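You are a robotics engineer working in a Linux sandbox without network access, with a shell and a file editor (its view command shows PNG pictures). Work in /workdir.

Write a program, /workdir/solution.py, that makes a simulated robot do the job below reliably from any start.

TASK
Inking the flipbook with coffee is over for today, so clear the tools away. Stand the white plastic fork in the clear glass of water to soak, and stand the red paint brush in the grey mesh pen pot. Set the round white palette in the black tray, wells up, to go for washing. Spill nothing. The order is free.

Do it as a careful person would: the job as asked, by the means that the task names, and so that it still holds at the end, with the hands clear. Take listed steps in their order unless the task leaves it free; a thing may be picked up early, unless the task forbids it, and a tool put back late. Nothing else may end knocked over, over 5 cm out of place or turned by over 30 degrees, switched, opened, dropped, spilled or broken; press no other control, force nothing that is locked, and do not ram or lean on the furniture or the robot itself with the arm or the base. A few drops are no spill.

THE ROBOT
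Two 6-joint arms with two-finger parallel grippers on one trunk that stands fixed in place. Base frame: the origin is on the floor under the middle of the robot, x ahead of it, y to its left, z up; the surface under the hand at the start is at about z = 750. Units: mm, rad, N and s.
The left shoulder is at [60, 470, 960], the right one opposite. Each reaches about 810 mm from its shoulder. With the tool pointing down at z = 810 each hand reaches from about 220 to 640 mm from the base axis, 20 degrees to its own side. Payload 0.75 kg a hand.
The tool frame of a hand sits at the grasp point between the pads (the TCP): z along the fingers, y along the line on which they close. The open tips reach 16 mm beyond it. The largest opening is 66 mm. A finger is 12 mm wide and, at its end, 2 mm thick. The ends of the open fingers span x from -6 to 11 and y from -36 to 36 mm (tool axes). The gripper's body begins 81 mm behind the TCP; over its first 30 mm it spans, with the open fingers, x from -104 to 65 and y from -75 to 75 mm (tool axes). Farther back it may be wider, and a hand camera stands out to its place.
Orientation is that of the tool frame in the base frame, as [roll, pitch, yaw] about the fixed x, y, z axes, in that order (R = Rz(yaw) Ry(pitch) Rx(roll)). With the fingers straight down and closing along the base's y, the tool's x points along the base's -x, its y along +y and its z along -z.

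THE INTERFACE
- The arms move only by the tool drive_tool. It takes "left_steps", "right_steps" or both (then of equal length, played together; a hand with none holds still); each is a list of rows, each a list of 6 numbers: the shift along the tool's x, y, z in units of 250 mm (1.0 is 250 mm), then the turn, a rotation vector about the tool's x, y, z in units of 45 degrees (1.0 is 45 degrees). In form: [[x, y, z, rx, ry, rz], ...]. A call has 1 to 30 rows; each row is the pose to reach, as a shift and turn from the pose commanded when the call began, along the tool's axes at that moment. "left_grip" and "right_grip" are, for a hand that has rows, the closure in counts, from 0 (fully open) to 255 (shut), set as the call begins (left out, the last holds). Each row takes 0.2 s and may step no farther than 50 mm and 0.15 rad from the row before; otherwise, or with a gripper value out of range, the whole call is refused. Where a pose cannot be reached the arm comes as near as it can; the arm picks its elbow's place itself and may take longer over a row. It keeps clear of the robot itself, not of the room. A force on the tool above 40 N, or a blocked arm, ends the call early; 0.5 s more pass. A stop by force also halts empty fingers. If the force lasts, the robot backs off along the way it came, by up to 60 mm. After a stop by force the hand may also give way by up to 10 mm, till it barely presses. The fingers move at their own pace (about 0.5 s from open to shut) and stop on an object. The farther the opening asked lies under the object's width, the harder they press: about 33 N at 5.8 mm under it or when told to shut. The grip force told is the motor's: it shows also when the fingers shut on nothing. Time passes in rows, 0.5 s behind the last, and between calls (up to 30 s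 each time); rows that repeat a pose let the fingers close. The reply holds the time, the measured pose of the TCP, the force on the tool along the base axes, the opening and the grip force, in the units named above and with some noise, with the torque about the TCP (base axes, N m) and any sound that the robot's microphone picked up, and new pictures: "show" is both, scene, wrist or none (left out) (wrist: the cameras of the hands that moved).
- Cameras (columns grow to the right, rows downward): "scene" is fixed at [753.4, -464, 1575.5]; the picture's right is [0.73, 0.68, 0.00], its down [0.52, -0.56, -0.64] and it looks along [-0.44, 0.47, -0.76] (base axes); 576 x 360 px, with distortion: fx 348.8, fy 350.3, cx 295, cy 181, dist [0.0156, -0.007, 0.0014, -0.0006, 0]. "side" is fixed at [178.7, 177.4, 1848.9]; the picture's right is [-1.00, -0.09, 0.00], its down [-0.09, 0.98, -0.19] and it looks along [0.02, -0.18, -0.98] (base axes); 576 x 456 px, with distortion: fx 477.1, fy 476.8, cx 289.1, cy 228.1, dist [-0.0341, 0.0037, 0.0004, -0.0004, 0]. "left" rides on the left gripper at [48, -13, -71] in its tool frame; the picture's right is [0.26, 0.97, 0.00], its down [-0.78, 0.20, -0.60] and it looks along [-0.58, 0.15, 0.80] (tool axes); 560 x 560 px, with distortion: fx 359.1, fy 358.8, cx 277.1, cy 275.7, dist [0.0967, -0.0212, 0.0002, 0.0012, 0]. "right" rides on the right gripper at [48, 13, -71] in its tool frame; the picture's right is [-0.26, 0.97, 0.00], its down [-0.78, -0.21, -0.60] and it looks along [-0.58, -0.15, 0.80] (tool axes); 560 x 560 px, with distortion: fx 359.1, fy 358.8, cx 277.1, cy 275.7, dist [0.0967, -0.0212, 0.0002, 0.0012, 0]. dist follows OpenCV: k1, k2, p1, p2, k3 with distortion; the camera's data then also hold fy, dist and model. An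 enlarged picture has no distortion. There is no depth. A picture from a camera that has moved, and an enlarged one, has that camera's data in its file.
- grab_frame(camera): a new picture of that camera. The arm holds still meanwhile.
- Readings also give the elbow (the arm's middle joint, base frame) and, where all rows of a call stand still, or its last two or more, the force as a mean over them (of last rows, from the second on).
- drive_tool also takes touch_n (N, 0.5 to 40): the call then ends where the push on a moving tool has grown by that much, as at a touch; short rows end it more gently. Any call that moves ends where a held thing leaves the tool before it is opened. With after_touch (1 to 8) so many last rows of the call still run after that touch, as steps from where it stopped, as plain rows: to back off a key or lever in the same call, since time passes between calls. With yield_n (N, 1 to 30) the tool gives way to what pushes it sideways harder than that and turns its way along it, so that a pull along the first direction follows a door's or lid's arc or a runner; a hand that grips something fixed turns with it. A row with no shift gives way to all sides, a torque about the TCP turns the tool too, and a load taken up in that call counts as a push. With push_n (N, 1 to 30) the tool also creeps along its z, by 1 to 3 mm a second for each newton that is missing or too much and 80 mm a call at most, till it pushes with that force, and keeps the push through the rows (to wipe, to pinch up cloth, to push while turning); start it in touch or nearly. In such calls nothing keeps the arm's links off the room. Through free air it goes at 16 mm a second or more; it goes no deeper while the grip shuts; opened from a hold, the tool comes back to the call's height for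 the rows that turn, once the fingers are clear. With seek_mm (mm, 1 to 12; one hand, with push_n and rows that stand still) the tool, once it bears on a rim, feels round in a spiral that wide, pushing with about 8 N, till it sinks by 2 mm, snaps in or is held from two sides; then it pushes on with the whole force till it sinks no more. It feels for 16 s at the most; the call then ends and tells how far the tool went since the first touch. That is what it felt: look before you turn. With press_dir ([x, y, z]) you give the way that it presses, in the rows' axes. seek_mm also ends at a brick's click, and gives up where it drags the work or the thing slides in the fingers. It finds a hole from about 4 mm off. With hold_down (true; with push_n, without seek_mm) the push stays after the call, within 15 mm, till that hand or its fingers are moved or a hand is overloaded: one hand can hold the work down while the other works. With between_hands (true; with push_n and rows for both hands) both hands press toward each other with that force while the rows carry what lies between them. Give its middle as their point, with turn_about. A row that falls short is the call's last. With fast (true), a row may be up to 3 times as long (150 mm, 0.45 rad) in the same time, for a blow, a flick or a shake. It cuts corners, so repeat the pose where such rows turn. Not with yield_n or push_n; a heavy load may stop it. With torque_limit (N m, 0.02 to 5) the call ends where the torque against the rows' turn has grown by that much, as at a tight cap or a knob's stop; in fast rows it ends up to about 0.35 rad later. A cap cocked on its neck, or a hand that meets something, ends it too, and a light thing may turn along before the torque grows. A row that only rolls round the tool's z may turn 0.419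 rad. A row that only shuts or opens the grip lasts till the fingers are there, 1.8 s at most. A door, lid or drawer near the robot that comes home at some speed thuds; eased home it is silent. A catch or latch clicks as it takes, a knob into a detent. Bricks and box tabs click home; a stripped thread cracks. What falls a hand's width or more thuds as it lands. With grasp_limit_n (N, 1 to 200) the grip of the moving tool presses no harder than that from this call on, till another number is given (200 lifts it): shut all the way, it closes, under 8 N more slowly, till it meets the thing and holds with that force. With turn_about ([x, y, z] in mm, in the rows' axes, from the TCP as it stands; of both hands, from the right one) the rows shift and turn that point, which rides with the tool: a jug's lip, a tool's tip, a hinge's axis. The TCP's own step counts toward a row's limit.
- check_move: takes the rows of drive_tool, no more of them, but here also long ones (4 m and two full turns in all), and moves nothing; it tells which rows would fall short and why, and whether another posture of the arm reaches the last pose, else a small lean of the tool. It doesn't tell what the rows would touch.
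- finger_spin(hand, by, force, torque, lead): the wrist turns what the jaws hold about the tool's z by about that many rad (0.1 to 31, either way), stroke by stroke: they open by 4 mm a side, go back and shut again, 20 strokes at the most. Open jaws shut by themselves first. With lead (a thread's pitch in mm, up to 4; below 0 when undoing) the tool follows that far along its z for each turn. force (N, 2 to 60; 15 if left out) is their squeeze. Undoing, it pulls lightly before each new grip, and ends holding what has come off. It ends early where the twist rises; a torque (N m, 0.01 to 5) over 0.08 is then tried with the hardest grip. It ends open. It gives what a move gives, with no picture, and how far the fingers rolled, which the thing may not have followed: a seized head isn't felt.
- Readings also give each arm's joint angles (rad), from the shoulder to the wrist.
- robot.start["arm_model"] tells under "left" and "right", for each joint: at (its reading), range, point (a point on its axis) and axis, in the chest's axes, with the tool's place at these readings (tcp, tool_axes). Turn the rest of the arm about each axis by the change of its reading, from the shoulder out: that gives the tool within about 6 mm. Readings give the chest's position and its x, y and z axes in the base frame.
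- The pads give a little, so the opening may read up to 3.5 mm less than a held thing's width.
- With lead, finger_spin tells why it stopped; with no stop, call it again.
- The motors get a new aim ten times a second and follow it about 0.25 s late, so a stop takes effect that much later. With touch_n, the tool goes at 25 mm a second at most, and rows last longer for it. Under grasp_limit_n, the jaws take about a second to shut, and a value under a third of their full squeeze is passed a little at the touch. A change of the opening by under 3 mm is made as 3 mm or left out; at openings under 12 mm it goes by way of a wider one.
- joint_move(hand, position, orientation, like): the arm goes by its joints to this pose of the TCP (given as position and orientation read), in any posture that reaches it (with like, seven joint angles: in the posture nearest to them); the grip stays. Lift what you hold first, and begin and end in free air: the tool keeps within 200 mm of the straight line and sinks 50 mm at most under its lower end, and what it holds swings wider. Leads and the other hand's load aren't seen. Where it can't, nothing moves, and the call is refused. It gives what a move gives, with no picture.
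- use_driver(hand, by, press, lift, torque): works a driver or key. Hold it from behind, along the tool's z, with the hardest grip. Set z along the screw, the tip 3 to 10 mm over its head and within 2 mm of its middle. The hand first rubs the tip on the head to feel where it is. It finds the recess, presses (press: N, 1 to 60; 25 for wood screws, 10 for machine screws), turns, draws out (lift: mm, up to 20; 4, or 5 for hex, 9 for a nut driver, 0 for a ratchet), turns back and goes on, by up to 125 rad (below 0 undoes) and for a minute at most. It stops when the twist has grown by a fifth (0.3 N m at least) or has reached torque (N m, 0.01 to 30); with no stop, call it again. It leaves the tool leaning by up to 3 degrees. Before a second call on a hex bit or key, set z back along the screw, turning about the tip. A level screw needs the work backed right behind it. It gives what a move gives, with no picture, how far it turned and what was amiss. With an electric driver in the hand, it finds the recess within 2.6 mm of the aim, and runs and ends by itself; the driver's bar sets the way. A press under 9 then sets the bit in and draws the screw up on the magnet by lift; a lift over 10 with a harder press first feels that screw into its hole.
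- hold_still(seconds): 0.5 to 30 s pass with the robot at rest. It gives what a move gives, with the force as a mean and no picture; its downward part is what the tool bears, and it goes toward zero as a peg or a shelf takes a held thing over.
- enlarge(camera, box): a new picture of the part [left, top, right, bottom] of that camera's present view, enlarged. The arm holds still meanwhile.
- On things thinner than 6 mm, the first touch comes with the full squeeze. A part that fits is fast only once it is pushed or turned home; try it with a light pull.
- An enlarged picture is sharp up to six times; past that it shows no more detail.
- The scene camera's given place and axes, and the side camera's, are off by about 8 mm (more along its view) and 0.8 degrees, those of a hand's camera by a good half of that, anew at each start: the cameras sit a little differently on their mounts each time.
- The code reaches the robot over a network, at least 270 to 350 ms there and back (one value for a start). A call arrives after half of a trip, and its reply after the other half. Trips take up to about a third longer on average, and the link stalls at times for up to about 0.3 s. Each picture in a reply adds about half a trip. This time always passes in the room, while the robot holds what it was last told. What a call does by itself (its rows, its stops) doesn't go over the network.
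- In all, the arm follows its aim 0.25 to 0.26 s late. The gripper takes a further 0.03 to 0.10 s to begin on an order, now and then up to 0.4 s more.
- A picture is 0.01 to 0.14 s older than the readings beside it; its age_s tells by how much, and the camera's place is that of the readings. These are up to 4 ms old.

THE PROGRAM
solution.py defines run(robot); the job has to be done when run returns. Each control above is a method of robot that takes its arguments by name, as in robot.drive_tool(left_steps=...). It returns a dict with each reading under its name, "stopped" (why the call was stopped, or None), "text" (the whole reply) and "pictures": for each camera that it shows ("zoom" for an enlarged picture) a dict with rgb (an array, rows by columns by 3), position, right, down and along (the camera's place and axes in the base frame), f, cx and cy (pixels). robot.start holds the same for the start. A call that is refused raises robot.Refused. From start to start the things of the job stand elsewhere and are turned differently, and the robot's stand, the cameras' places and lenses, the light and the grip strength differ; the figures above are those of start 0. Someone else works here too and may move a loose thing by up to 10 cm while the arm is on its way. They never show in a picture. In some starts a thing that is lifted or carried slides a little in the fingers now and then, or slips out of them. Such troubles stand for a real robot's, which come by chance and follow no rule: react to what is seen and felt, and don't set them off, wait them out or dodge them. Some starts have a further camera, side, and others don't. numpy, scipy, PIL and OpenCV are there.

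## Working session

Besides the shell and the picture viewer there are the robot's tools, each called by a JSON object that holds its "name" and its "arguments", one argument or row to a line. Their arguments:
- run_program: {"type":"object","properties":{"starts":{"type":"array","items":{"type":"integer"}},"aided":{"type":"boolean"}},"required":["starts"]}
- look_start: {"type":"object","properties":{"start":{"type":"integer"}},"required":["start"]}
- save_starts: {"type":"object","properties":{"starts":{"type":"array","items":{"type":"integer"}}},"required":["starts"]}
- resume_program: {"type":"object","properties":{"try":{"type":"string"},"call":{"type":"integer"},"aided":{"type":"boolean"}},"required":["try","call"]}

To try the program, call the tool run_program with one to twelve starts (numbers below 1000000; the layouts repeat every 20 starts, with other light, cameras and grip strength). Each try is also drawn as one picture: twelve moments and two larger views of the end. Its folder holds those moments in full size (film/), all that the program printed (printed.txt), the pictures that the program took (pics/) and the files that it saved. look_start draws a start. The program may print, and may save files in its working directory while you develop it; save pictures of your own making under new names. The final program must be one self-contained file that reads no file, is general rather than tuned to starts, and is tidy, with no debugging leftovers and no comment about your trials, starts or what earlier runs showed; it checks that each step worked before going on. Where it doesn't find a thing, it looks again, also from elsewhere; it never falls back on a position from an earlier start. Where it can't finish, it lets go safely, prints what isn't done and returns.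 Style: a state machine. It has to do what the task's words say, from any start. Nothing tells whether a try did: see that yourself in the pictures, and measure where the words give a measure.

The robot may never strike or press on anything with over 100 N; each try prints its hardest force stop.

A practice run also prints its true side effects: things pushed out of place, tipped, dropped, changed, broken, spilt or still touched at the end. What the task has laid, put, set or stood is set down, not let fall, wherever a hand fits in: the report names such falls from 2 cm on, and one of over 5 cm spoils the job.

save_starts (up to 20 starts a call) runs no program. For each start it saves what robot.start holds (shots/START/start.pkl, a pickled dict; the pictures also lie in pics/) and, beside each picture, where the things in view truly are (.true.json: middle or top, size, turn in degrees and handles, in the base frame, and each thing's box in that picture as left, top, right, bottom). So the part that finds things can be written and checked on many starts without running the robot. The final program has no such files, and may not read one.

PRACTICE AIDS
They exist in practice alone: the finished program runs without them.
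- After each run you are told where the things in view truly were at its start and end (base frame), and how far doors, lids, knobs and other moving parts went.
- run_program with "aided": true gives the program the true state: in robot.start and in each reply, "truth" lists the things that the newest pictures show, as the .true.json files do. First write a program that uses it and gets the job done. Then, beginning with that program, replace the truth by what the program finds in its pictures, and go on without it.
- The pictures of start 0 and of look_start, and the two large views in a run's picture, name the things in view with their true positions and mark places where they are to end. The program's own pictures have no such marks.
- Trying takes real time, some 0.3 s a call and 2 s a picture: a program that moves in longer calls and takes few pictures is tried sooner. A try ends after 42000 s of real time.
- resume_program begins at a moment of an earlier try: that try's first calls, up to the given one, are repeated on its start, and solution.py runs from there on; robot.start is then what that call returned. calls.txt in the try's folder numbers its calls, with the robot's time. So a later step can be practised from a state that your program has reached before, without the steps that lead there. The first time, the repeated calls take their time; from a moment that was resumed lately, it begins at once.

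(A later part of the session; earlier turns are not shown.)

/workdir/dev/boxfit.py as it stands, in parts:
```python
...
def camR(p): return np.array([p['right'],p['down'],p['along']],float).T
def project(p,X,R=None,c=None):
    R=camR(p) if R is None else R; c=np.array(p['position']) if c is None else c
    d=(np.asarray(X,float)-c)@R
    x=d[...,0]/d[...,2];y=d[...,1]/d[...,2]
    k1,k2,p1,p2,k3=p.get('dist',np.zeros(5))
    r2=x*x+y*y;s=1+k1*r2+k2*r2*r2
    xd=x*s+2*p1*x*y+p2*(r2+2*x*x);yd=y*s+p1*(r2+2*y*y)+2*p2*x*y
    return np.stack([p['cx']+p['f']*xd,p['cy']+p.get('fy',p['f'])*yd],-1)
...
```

```bash
cd /workdir; ls; ls src dev runs; cat src/10_arm.py
```

```text
dev
pics
runs
shots
solution.py
src
start0
dev:
boxfit.py
explore2.py
explore_base.py
g.png
g2.png
grid.py
m1.png
m2.png
m3.png
m4.png
mont.py
tab.py
tp_00.png
tp_01.png
tp_02.png
tp_03.png
tp_04.png
tp_05.png
tp_06.png
tp_07.png
tp_08.png
tp_09.png
tp_10.png
tp_11.png
tp_12.png
truepose.py
xtools.py

runs:
003_start4
004_start4
005_start4
006_start24
007_start4
008_start4
009_start4
010_start0
010_start1
010_start10
010_start2
010_start3
010_start5
010_start6
010_start7
010_start8
010_start9

src:
10_arm.py
import cv2
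import numpy as np
from scipy.optimize import least_squares
from scipy.spatial.transform import Rotation

TABLE = 750.0
UP = np.array([0.0, 0.0, 1.0])
SIDES = ("left", "right")


# ---------------------------------------------------------------- geometry

def turn(vector):
    """Rotation matrix (or matrices) of a rotation vector."""
    return Rotation.from_rotvec(vector).as_matrix()


def about(axis, angle):
    """Rotation about base axis 0, 1 or 2; the angle may be an array."""
    return turn(np.multiply.outer(angle, np.eye(3)[axis]))


def turn_vector(matrix):
    return Rotation.from_matrix(matrix).as_rotvec()


def heading(angle):
    return np.stack([np.cos(angle), np.sin(angle), np.zeros_like(angle)], -1)


def unit(vector):
    return vector / np.linalg.norm(vector, axis=-1, keepdims=True)


def hand_axes(yaw, pitch=0.0, roll=0.0):
    """Tool axes with the camera facing `yaw` and the fingers swung from the vertical toward it by `pitch`."""
    return about(2, yaw) @ about(1, -pitch) @ about(0, roll) @ np.diag([-1.0, 1.0, -1.0])


# ---------------------------------------------------------------- the arms

class Kinematics:
    """Closed-form kinematics of one arm, sized from the robot's own model."""

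    FLANGE = np.array([[0.0, 0.0, 1.0], [0.0, 1.0, 0.0], [-1.0, 0.0, 0.0]])
    REACH = 580.0

    def __init__(self, start, side):
        model = start["arm_model"][side]
        points = np.array(model["point"])
        upper = points[3] - points[1]
        self.sign = 1.0 if side == "right" else -1.0
        self.shoulder = points[1] + start["chest position"]
        self.upper = np.linalg.norm(upper)
        self.fore = np.linalg.norm(points[5] - points[3])
        self.hand = np.linalg.norm(model["tcp"] - points[5])
        self.crook = np.arctan2(upper @ heading(self.sign * model["at"][0]), upper[2]) - model["at"][1]
        self.low, self.high = np.delete(model["range"], 2, 0).T + [[0.15], [-0.15]]
        self.low[3:5], self.high[3] = (-2.2, 0.3), 2.2

    def links(self, q):
        """Elbow, wrist, TCP and tool axes for joint angles q."""
        q = np.moveaxis(np.asarray(q), -1, 0)
        waist = about(2, self.sign * q[0])
        elbow = self.shoulder + self.upper * (waist @ about(1, q[1] + self.crook))[..., 2]
        forearm = waist @ about(1, q[1] + q[2] - np.pi / 2)
        wrist = elbow + self.fore * forearm[..., 0]
        axes = forearm @ about(0, self.sign * q[3]) @ about(1, q[4]) @ about(0, self.sign * q[5]) @ self.FLANGE
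        return elbow, wrist, wrist + self.hand * axes[..., 2], axes

    def pose(self, q):
        return self.links(q)[2:]

    def solve(self, place, axes):
        """Joint angles for a pose (or poses), and by how many rad they keep inside their limits."""
        wrist = place - self.hand * axes[..., 2] - self.shoulder
        axes = np.broadcast_to(axes, wrist.shape + (3,))
        span = np.linalg.norm(wrist, axis=-1)
        a, b, c = self.upper, self.fore, np.clip(span, 100.0, self.upper + self.fore - 1.0)
        waist = np.arctan2(wrist[..., 1], wrist[..., 0])
        shoulder = (np.arctan2(np.hypot(wrist[..., 0], wrist[..., 1]), wrist[..., 2])
                    - np.arccos((a * a + c * c - b * b) / (2 * a * c)) - self.crook)
        elbow = np.arccos((c * c - a * a - b * b) / (2 * a * b)) + self.crook
        forearm = about(2, waist) @ about(1, shoulder + elbow - np.pi / 2)
        m = np.swapaxes(forearm, -1, -2) @ axes @ self.FLANGE.T
        q = np.stack([self.sign * waist, shoulder, elbow,
                      self.sign * np.arctan2(m[..., 1, 0], -m[..., 2, 0]),
                      np.arccos(np.clip(m[..., 0, 0], -1, 1)),
                      self.sign * np.arctan2(m[..., 0, 1], m[..., 0, 2])], -1)
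        room = np.minimum(q - self.low, self.high - q).min(-1)
        return q, np.minimum(room, (self.REACH - span) / 100.0)


class Arm:
    """One arm. It leads each joint by its friction and sag, and corrects for the error of its readings."""

    FRICTION = np.array([0.002, 0.018, 0.007, 0.003, 0.003, 0.003])
    OPENING = 66.0

    def __init__(self, robot, side):
        self.robot, self.side = robot, side
        self.kin = Kinematics(robot.start, side)
        self.skew = np.zeros(3)
        self.sag = np.zeros(6)
        self.way = np.zeros(6)
        self.read(robot.start)
        self.aim = self.read_pose

    def read(self, reply):
        self.reply = reply
        self.read_pose = (np.array(reply[self.side + "_position"], float),
                          Rotation.from_euler("xyz", reply[self.side + "_orientation"]).as_matrix())
        self.q = self.kin.solve(*self.read_pose)[0]
        self.width = reply[self.side + "_width"]

    @property
    def place(self):
        return self.read_pose[0]

    @property
    def axes(self):
        return turn(self.skew) @ self.read_pose[1]

    def solve(self, place, axes):
        return self.kin.solve(place, turn(-self.skew) @ axes)

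    def send(self, poses, **options):
        """Command these poses, one a row. Returns why the robot stopped, or None."""
        for first in range(0, len(poses), 30):
            part = poses[first:first + 30]
            place, axes = self.aim
            rows = [np.r_[axes.T @ (p - place) / 250.0, turn_vector(axes.T @ r) / (np.pi / 4)].tolist()
                    for p, r in part]
            reply = self.robot.drive_tool(**{self.side + "_steps": rows}, **options)
            self.read(reply)
            self.aim = part[-1]
            if reply["stopped"]:
                self.aim, self.way = self.read_pose, np.zeros(6)
                return reply["stopped"]
        return None

    def follow(self, path, free=True):
        """Go through these joint angles. In free air the lag that is left tells the sag."""
        poses, last, moved = [], self.q, np.zeros(6)
        for q in path:
            way = np.where(np.abs(q - last) > 3e-4, np.sign(q - last), self.way)
            moved = np.where(way == self.way, moved, 0.0) + np.abs(q - last)
            self.way, last = way, q
            poses += self.rows_to(poses[-1] if poses else self.aim, self.kin.pose(q + self.sag + way * self.FRICTION))
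        stopped = self.send(poses + poses[-1:])
        if free and not stopped:
            self.sag = np.clip(self.sag + path[-1] - self.q, -0.04, 0.04)
        return stopped

    @staticmethod
    def rows_to(start, end, step=45.0, swing=0.14):
        """Poses along the straight way from start to end, no farther apart than step and swing."""
        shift, spin = end[0] - start[0], turn_vector(end[1] @ start[1].T)
        count = int(max(np.linalg.norm(shift) / step, np.linalg.norm(spin) / swing)) + 1
        return [(start[0] + shift * k / count, turn(spin * k / count) @ start[1]) for k in range(1, count + 1)]

    def glide(self, place, axes=None, step=15.0, free=True):
        """Go along a straight line."""
        poses = self.rows_to((self.place, self.axes), (place, self.axes if axes is None else axes), step, 0.08)
        return self.follow([self.solve(*pose)[0] for pose in poses], free)

    def settle(self, place, axes, within=2.0, step=15.0):
        """Go along a straight line and trim what is left of the error."""
        for _ in range(4):
            stopped = self.glide(place, axes, step)
            if stopped or np.linalg.norm(self.place - place) < within:
                return stopped
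        return None

    def swing(self, q, pace=0.11):
        """Go by the joints, easing in and out."""
        travel = np.abs(q - self.q)
        count = int(1.4 * max(np.linalg.norm(travel) / pace, np.linalg.norm(travel[:3]) * 2.0 / pace)) + 1
        shares = (1 - np.cos(np.linspace(0, np.pi, count + 1)[1:])) / 2
        return self.follow([self.q + (q - self.q) * share for share in shares])

    def grip(self, opening, force=200):
        counts = int(round(np.clip(255 * (1 - opening / self.OPENING), 0, 255)))
        return self.send([self.aim] * 3, **{self.side + "_grip": counts, "grasp_limit_n": force})
```

```bash
cd /workdir; cat solution.py | sed -n '/^class X/,$p'; cat dev/boxfit.py; cat dev/truepose.py; cat dev/grid.py; cat dev/tab.py
```

```text
class X:
    def __init__(s,robot,E={}):
        s.robot=robot; s.arm={k:Arm(robot,k) for k in SIDES}; s.log=[]; s.off={k:np.zeros(3) for k in SIDES}
        for k,(w,d) in E.items(): s.arm[k].skew=np.radians(w); s.off[k]=np.array(d,float)
    def say(s,a,tag,goal=None):
        r=a.reply
        print(tag,'t',r['time'],a.place+s.off[a.side],'' if goal is None else a.place+s.off[a.side]-goal,'F',np.array(r[a.side+'_ft_force']),'w',a.width,r[a.side+'_grip_force'],(r['stopped'] or '')[:90],r.get('sound',''))
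    def go(s,a,p,R):
        q,room=a.solve(np.array(p,float)-s.off[a.side],R); assert room>-0.12,(room,q); a.swing(q); s.say(a,'go',p)
    def snap(s,cam,box=None):
        r=s.robot.grab_frame(camera=cam) if box is None else s.robot.enlarge(camera=cam,box=[int(b) for b in box])
        p=list(r['pictures'].values())[0]
        s.log.append(dict(cam=cam,box=box,pic=p,read={k:v for a in s.arm.values() for k,v in a.reply.items() if k.startswith(a.side)},truth=r.get('truth')))
        return r
    def zoom(s,cam,X,h=48):
        p=s.robot.start['pictures'][cam];d=np.asarray(X,float)-p['position'];z=d@p['along']
        u=np.array([p['cx']+p['f']*(d@p['right'])/z,p['cy']+p['f']*(d@p['down'])/z])
        return s.snap(cam,[max(0,u[0]-h),max(0,u[1]-h),min(575,u[0]+h),min(p['rgb'].shape[0]-1,u[1]+h)])
    def thing(s,r,name):
        for t in r['truth']:
            if t['name']==name and 'centre' in t: return t
    def save(s): pickle.dump(dict(start=s.robot.start,log=s.log),open('log.pkl','wb'))

def run(robot):
    x=X(robot); rad=np.radians
    def view(side,y,yaw):
        a=x.arm[side]; s=-a.kin.sign
        q,room=a.solve(np.array([290,y*s,1070.]),hand_axes(rad(-yaw*s),rad(-15))); a.swing(q)
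    for side in SIDES: view(side,400,25)
    for cam in('scene','side'):
        if cam not in robot.start['pictures']: continue
        p=robot.start['pictures'][cam]; H,W=p['rgb'].shape[:2]
        P=np.array([(a,b,c) for a in(190,730) for b in(-430,560) for c in(750,850)])-p['position']; z=P@p['along']
        u=np.c_[p['cx']+p['f']*(P@p['right'])/z,p['cy']+p['f']*(P@p['down'])/z]
        lo=np.maximum(u.min(0),0); hi=np.minimum(u.max(0),[W,H]); mid=(lo+hi)/2
        for x0,x1 in((lo[0],mid[0]+3),(mid[0]-3,hi[0])):
            for y0,y1 in((lo[1],mid[1]+3),(mid[1]-3,hi[1])): x.snap(cam,[x0,y0,x1,y1])
    for side in SIDES: x.snap(side)
    for side in SIDES:
        view(side,110,5); x.snap(side)
        a=x.arm[side]; s=-a.kin.sign
        q,room=a.solve(np.array([520,170*s,1000.]),hand_axes(rad(-130*s),rad(-20))); a.swing(q); x.snap(side)
        view(side,400,25)
    x.save()
import json,pickle,sys,numpy as np,cv2
from scipy.spatial.transform import Rotation as Rot
from scipy.optimize import least_squares
def camR(p): return np.array([p['right'],p['down'],p['along']],float).T
def project(p,X,R=None,c=None):
    R=camR(p) if R is None else R; c=np.array(p['position']) if c is None else c
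    d=(np.asarray(X,float)-c)@R
    x=d[...,0]/d[...,2];y=d[...,1]/d[...,2]
    k1,k2,p1,p2,k3=p.get('dist',np.zeros(5))
    r2=x*x+y*y;s=1+k1*r2+k2*r2*r2
    xd=x*s+2*p1*x*y+p2*(r2+2*x*x);yd=y*s+p1*(r2+2*y*y)+2*p2*x*y
    return np.stack([p['cx']+p['f']*xd,p['cy']+p.get('fy',p['f'])*yd],-1)
def pts(t):
    n=t['name'];c=np.array(t['centre'])
    if 'corners' in t: return np.array(t['corners'])
    a=np.linspace(0,2*np.pi,60)
    ring=lambda r,z:np.c_[c[0]+r*np.cos(a),c[1]+r*np.sin(a),np.full(60,z)]
    if n=='paint palette': return np.r_[ring(79.5,760),ring(78,764)]
    if n=='pen pot': return np.r_[ring(40,750),ring(40,848)]
    if n=='rinsing glass': return np.r_[ring(36,750),ring(39.5,842)]
    return None
if __name__=='__main__':
  for s in (0,4):
    d=pickle.load(open(f'shots/{s}/start.pkl','rb'))
    for cam,p in d['pictures'].items():
        for t in json.load(open(f'shots/{s}/pics/000_{cam}.true.json'))['things']:
            if 'box' not in t: continue
            X=pts(t)
            if X is None: continue
            u=project(p,X)
            print(s,cam,t['name'],t['box'],np.round(np.r_[u.min(0),u.max(0)]-t['box'],1))
"""fit the true pose of a wrist camera from the true places of flat things"""
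import pickle,sys,numpy as np,cv2
sys.path.insert(0,'/workdir/dev')
from boxfit import project,camR
from scipy.spatial.transform import Rotation as Rot
from scipy.optimize import least_squares
def poly(P,step=4):
    X=[];N=[]
    P=np.array(P,float); c=P.mean(0)
    area=np.sum(P[:,0]*np.roll(P[:,1],-1)-P[:,1]*np.roll(P[:,0],-1))
    for a,b in zip(P,np.roll(P,-1,0)):
        L=np.linalg.norm(b-a);n=max(1,int(L/step));t=(b-a)/L
        for i in range(n):
            X.append(a+(b-a)*(i+.5)/n);N.append(np.sign(area)*np.array([t[1],-t[0],0]))
    return np.array(X),np.array(N)
FORK=[(-76,2,2),(-73,5.5,2),(-66,6.5,3),(-30,5.2,6),(5,3.6,10),(16,3.8,9),(24,8,5),(32,10.8,3),(45,11,3),(60,10,6),(76,8,11)]
BRUSH=[(-92,1.5),(-60,2.3),(-20,3.2),(10,3.6),(50,2.7)]
def model(things):
    M=[]
    for t in things:
        n=t['name']
        if 'centre' not in t: continue
        c=np.array(t['centre'])
        if 'corners' in t: M.append((*poly(t['corners']),0))
        elif n=='paint palette' and t['tilt']<3:
            a=np.linspace(0,2*np.pi,100,endpoint=False)
            M.append((*poly(np.c_[c[0]+79.3*np.cos(a),c[1]+79.3*np.sin(a),np.full(100,c[2]+4)]),0))
        elif n=='stained plastic fork' and t['tilt']<3:
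            y=np.radians(t['yaw']);R=Rot.from_rotvec([0,0,y]).as_matrix()
            P=[(-s,w,z-6) for s,w,z in FORK]+[(-s,-w,z-6) for s,w,z in FORK[::-1]]
            M.append((*poly(np.array(P)@R.T+c,3),0))
        elif n=='paint brush' and t['tilt']<3:
            y=np.radians(t['yaw']);R=Rot.from_rotvec([0,0,y]).as_matrix()
            P=[(-s,w,0) for s,w in BRUSH]+[(-s,-w,0) for s,w in BRUSH[::-1]]
            M.append((*poly(np.array(P)@R.T+c),1))
    return np.vstack([m[0] for m in M]),np.vstack([m[1] for m in M]),np.concatenate([np.full(len(m[0]),m[2]) for m in M])
def samp(I,u):
    sh=u.shape[:-1];u=u.reshape(-1,2).astype(np.float32)
    from scipy.ndimage import map_coordinates
    return map_coordinates(I,[u[:,1],u[:,0]],order=1).reshape(sh)
def fit(p,tcp,things,w0=None):
    X,N,ch=model(things)
    im=p['rgb'].astype(np.float32)
    W=np.clip((im.min(2)-70)/90,0,1); Rd=np.clip((im[...,0]-im[...,1])/(im[...,0]+15)*2.2,0,1)
    R0=camR(p);c0=np.array(p['position'])
    def cam(x):
        E=Rot.from_rotvec(x[:3]).as_matrix(); return E@R0,tcp+E@(c0-tcp)+x[3:]
    d=(X-c0)@R0; ok=(d[:,2]>20)&(np.abs(d[:,:2]).max(1)<d[:,2]*1.0); X,N,ch=X[ok],N[ok],ch[ok]
    best=None
    Wb=cv2.GaussianBlur(W,(0,0),5);Rb=cv2.GaussianBlur(Rd,(0,0),4)
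    g=np.radians(np.arange(-8,8.1,1))
    G=np.array([(a,b,c) for a in g for b in g for c in g])
    sc=[]
    for w in G:
        R,c=cam(np.r_[w,0,0,0]); ui=project(p,X[::2]-N[::2]*2,R,c);uo=project(p,X[::2]+N[::2]*7,R,c)
        ins=(np.minimum(ui,uo).min(1)>0)&(np.maximum(ui,uo).max(1)<559)
        ui=np.clip(ui,0,559).astype(int);uo=np.clip(uo,0,559).astype(int)
        s=np.where(ch[::2]==0,Wb[ui[:,1],ui[:,0]]-Wb[uo[:,1],uo[:,0]],Rb[ui[:,1],ui[:,0]]-Rb[uo[:,1],uo[:,0]])
        sc.append((s*ins).sum())
    x=np.r_[G[np.argmax(sc)],0,0,0]
    W=cv2.GaussianBlur(W,(0,0),.8);Rd=cv2.GaussianBlur(Rd,(0,0),.8)
    for rng in (14,10,7,5,3,3):
        R,c=cam(x);u=project(p,X,R,c);T=np.cross([0,0,1],N);t=project(p,X+T,R,c)-u;n=np.c_[t[:,1],-t[:,0]];n/=np.linalg.norm(n,axis=1)[:,None]
        n*=np.sign(np.sum(n*(project(p,X+N,R,c)-u),1))[:,None]
        k=np.arange(-rng,rng+.1,.25);U=u[:,None]+n[:,None]*k[None,:,None]
        gr=np.where(ch[:,None]==0,samp(W,U-n[:,None])-samp(W,U+n[:,None]),samp(Rd,U-n[:,None])-samp(Rd,U+n[:,None]))
        j=gr.argmax(1);good=(gr.max(1)>.3)&(u.min(1)>rng+2)&(u.max(1)<557-rng);tg=U[np.arange(len(u)),j]
        f=lambda x:np.r_[np.sum((project(p,X[good],*cam(x))-tg[good])*n[good],1),x[3:]/8,x[:3]/.1]
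        r=least_squares(f,x,loss='cauchy',f_scale=max(.7,rng/4));x=r.x
    return x,good.sum(),np.median(np.abs(r.fun)),project(p,X,*cam(x))[good]
if __name__=='__main__':
    D=pickle.load(open(sys.argv[1]+'/log.pkl','rb'));things=D['start']['truth'];k=0
    for e in D['log']:
        if e['cam'] not in('left','right') or e['box'] is not None: continue
        s=e['cam'];tcp=np.array(e['read'][s+'_position']);Rt=Rot.from_euler('xyz',e['read'][s+'_orientation']).as_matrix()
        x,n,res,u=fit(e['pic'],tcp,things)
        print(k,s,np.round(np.delete(e['read'][s+'_joint angles'],2),2),'rot base',np.round(np.degrees(x[:3]),1),'tool',np.round(np.degrees(Rt.T@x[:3]),1),'pos',np.round(x[3:],1),'tool',np.round(Rt.T@x[3:],1),n,round(res,2))
        im=np.ascontiguousarray(e['pic']['rgb'][:,:,::-1])
        for a in u: cv2.circle(im,tuple(np.round(a).astype(int)),1,(0,255,0),-1)
        cv2.imwrite(f'dev/tp_{k:02d}.png',im);k+=1
import sys,numpy as np,cv2,os
out=sys.argv[1]; cols=int(sys.argv[2]); sc=float(sys.argv[3])
ims=[]
for f in sys.argv[4:]:
    im=cv2.imread(f)
    if sc!=1: im=cv2.resize(im,None,fx=sc,fy=sc,interpolation=cv2.INTER_AREA)
    cv2.putText(im,os.path.basename(f)[:-4],(5,16),0,0.5,(0,255,0),1)
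    ims.append(im)
H=max(i.shape[0] for i in ims);W=max(i.shape[1] for i in ims)
rows=(len(ims)+cols-1)//cols
M=np.zeros((H*rows,W*cols,3),np.uint8)
for k,im in enumerate(ims):
    M[k//cols*H:k//cols*H+im.shape[0],k%cols*W:k%cols*W+im.shape[1]]=im
cv2.imwrite(out,M)
import json,pickle,sys,glob
for s in map(int,sys.argv[1:]):
    d=pickle.load(open(f'shots/{s}/start.pkl','rb'))
    th={}
    for f in glob.glob(f'shots/{s}/pics/*.true.json'):
        for t in json.load(open(f))['things']:
            if 'centre' in t: th[t['name']]=t
    print('== start',s,list(d['pictures']),'L',d['left_position'],'R',d['right_position'],'chest',d['chest position'],'scene',d['pictures']['scene']['position'], 'side',d['pictures'].get('side',{}).get('position'))
    for n,t in sorted(th.items()):
        print('   ',n,t['centre'],t.get('size'),t.get('yaw'),t.get('tilt'),t.get('foot_top_z'))
```

```bash
cd /workdir; ls runs/010_start0/pics | head -40; python dev/grid.py dev/g.png 4 0.85 runs/010_start0/pics/00[1-9]*.png runs/010_start0/pics/01*.png runs/010_start0/pics/02*.png 2>&1 | tail -1; python - <<'E'
import pickle
D=pickle.load(open('runs/010_start0/log.pkl','rb'))
for e in D['log']: print(e['cam'],e['box'],e['pic']['rgb'].shape,{k:v for k,v in e['pic'].items() if k in('f','cx','cy','age_s')})
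print(D['start'].keys())
E
```

```text
000_left.json
000_left.png
000_right.json
000_right.png
000_scene.json
000_scene.png
000_side.json
000_side.png
006_zoom.json
006_zoom.png
007_zoom.json
007_zoom.png
008_zoom.json
008_zoom.png
009_zoom.json
009_zoom.png
010_zoom.json
010_zoom.png
011_zoom.json
011_zoom.png
012_zoom.json
012_zoom.png
013_zoom.json
013_zoom.png
014_left.json
014_left.png
015_right.json
015_right.png
020_left.json
020_left.png
024_left.json
024_left.png
030_right.json
030_right.png
034_right.json
034_right.png
scene [np.float64(130.18763125955024), np.float64(72.74049038735211), np.float64(329.7048820812886), np.float64(219.37024519367606)] (358, 576, 3) {'f': 853.9, 'cx': 447.5, 'cy': 265.7, 'age_s': 0.018}
scene [np.float64(130.18763125955024), np.float64(213.37024519367606), np.float64(329.7048820812886), np.float64(360.0)] (358, 576, 3) {'f': 858.7, 'cx': 448.3, 'cy': -77.9, 'age_s': 0.028}
scene [np.float64(323.7048820812886), np.float64(72.74049038735211), np.float64(523.2221329030269), np.float64(219.37024519367606)] (358, 576, 3) {'f': 853.9, 'cx': -24.3, 'cy': 265.7, 'age_s': 0.047}
scene [np.float64(323.7048820812886), np.float64(213.37024519367606), np.float64(523.2221329030269), np.float64(360.0)] (358, 576, 3) {'f': 857.8, 'cx': -25.5, 'cy': -77.5, 'age_s': 0.046}
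side [np.float64(0.0), np.float64(29.34275002789667), np.float64(157.52055589653796), np.float64(245.67137501394834)] (454, 576, 3) {'f': 985.8, 'cx': 614.0, 'cy': 419.2, 'age_s': 0.012}
side [np.float64(0.0), np.float64(239.67137501394834), np.float64(157.52055589653796), np.float64(456.0)] (454, 576, 3) {'f': 979.1, 'cx': 609.8, 'cy': -22.5, 'age_s': 0.042}
side [np.float64(151.52055589653796), np.float64(29.34275002789667), np.float64(309.0411117930759), np.float64(245.67137501394834)] (454, 576, 3) {'f': 994.7, 'cx': 412.1, 'cy': 419.0, 'age_s': 0.018}
side [np.float64(151.52055589653796), np.float64(239.67137501394834), np.float64(309.0411117930759), np.float64(456.0)] (454, 576, 3) {'f': 988.3, 'cx': 411.6, 'cy': -22.7, 'age_s': 0.037}
left None (560, 560, 3) {'f': 359.1, 'cx': 277.1, 'cy': 275.7, 'age_s': 0.016}
right None (560, 560, 3) {'f': 359.1, 'cx': 277.1, 'cy': 275.7, 'age_s': 0.03}
left None (560, 560, 3) {'f': 359.1, 'cx': 277.1, 'cy': 275.7, 'age_s': 0.043}
left None (560, 560, 3) {'f': 359.1, 'cx': 277.1, 'cy': 275.7, 'age_s': 0.033}
right None (560, 560, 3) {'f': 359.1, 'cx': 277.1, 'cy': 275.7, 'age_s': 0.023}
right None (560, 560, 3) {'f': 359.1, 'cx': 277.1, 'cy': 275.7, 'age_s': 0.017}
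dict_keys(['stopped', 'text', 'time', 'left_position', 'left_orientation', 'left_ft_force', 'left_ft_torque', 'left_width', 'left_grip_force', 'left_joint angles', 'left_elbow', 'right_position', 'right_orientation', 'right_ft_force', 'right_ft_torque', 'right_width', 'right_grip_force', 'right_joint angles', 'right_elbow', 'chest position', 'chest axes', 'truth', 'pictures', 'arm_model'])
```

View /workdir/dev/g.png

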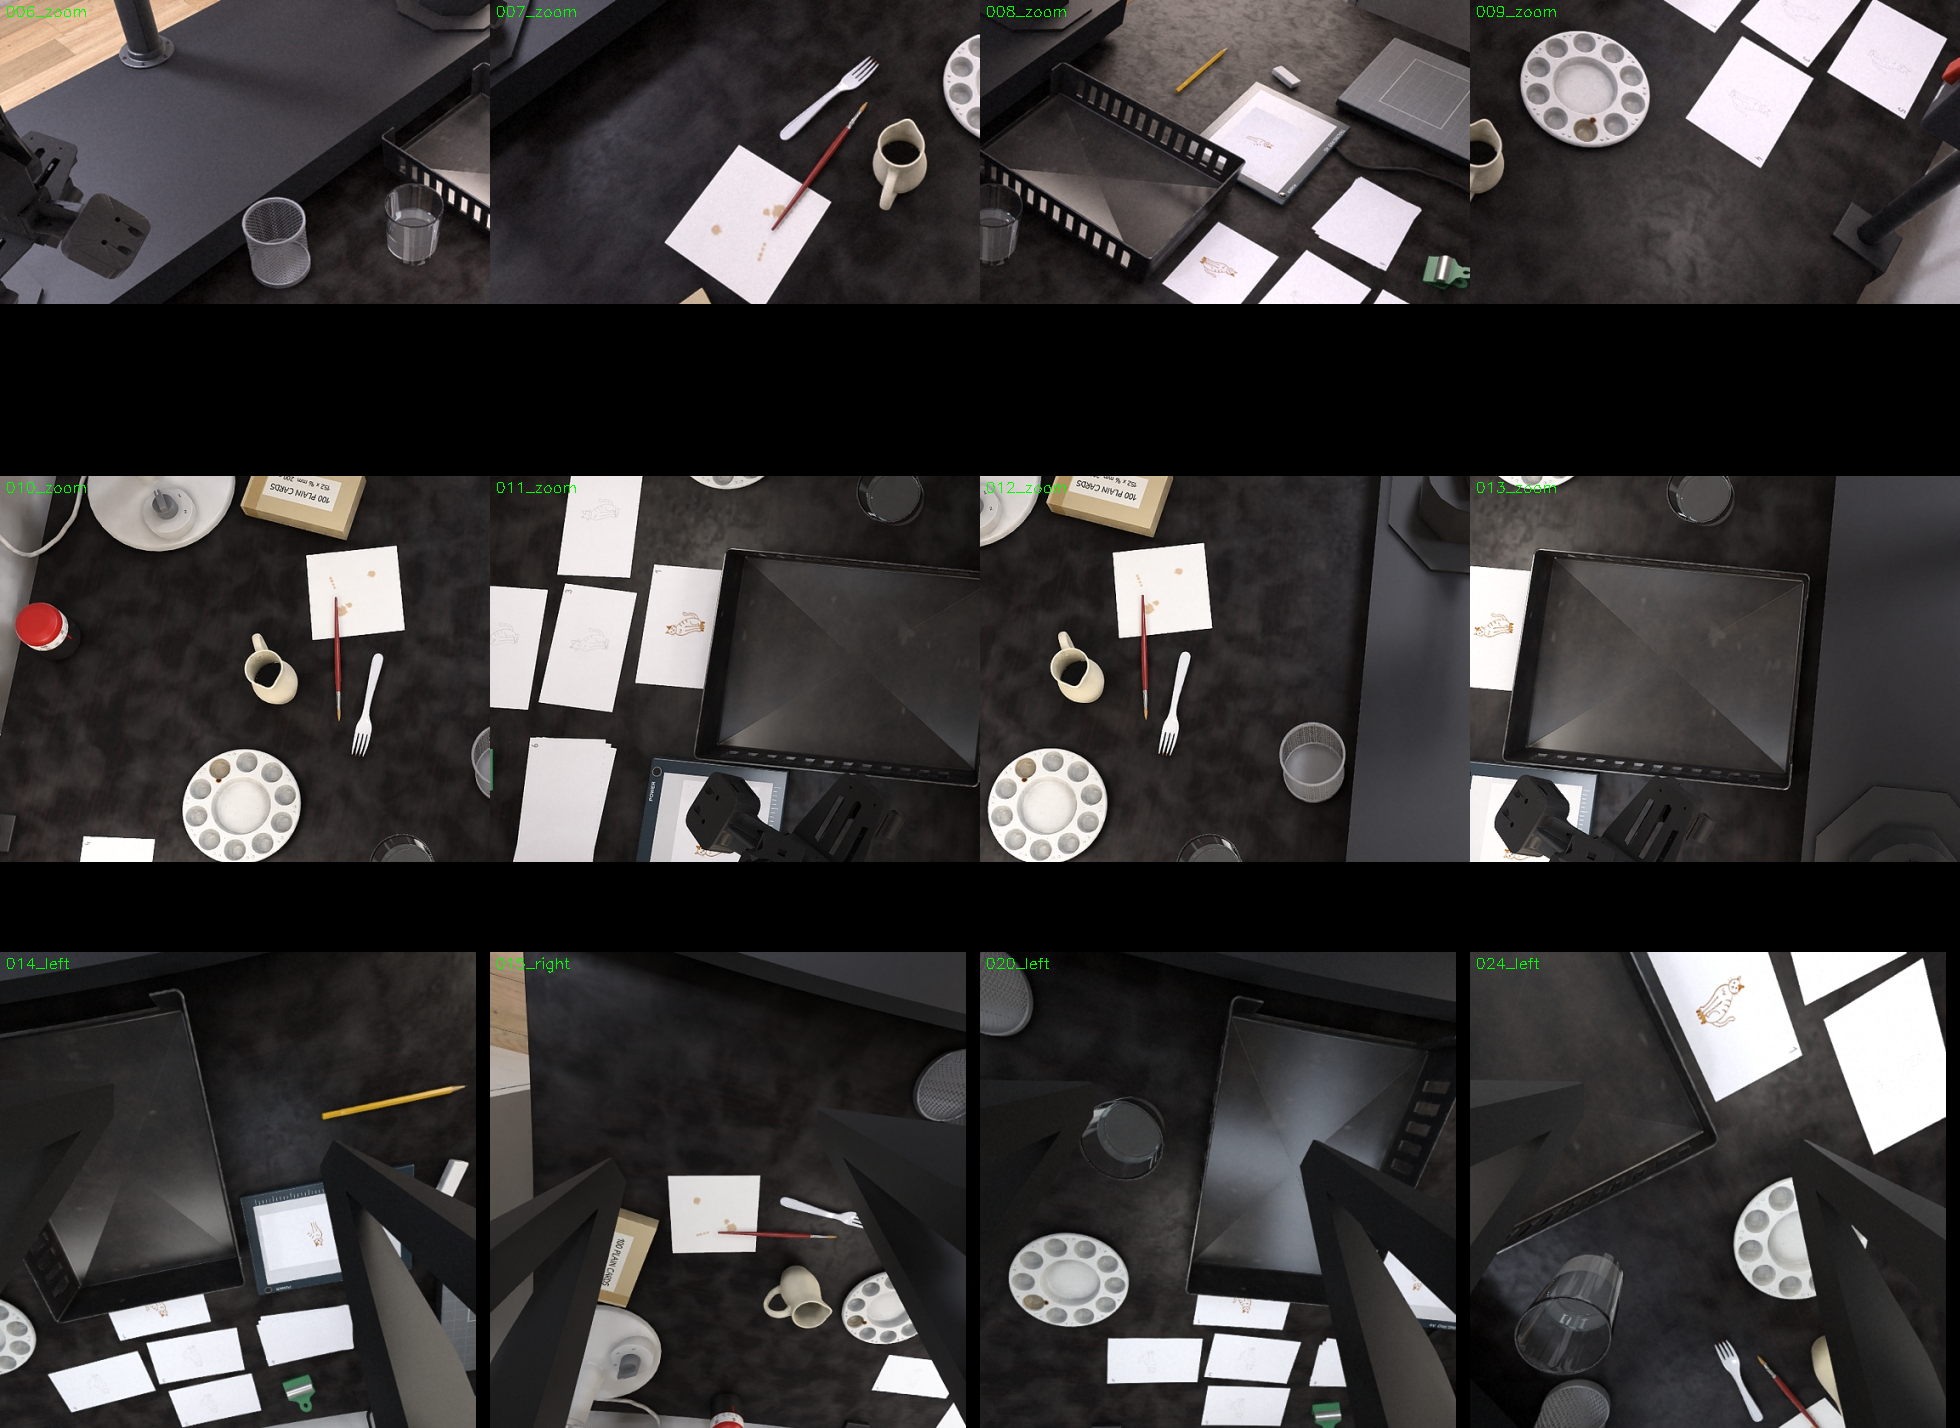

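```bash
cd /workdir; cat > dev/rect.py <<'E'
import sys,pickle,numpy as np,cv2
sys.path.insert(0,'dev')
from boxfit import project,camR
def rect(pics,z=750,res=1.5):
    xs=np.arange(150,800,res);ys=np.arange(-480,600,res)
    X=np.stack(np.meshgrid(xs,ys,[z],indexing='ij'),-1)[:,:,0]
    out=np.zeros(X.shape[:2]+(3,),np.uint8)
    for p in pics:
        u=project(p,X).astype(np.float32);H,W=p['rgb'].shape[:2]
        d=(X-p['position'])@camR(p)
        ok=(u[...,0]>0)&(u[...,0]<W-1)&(u[...,1]>0)&(u[...,1]<H-1)&(d[...,2]>0)&(np.abs(d[...,:2]).max(-1)<1.2*d[...,2])
        out[ok]=cv2.remap(p['rgb'],u[...,0],u[...,1],cv2.INTER_LINEAR)[ok]
    return out[::-1,::-1,::-1].copy()
if __name__=='__main__':
    ims=[]
    for s in sys.argv[2:]:
        D=pickle.load(open(f'runs/010_start{s}/log.pkl','rb'))
        im=rect([e['pic'] for e in D['log'] if e['cam']==sys.argv[1]])
        im=(255*(im/255.)**.7).astype(np.uint8)
        cv2.putText(im,s,(5,20),0,.7,(0,255,0),2);ims.append(im)
    while len(ims)%3: ims.append(ims[0]*0)
    cv2.imwrite('dev/g.png',np.vstack([np.hstack(ims[i:i+3]) for i in range(0,len(ims),3)]))
E
python dev/rect.py scene 1 2 3 5 6 7 8 9 10
```

```text
(no output)
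```

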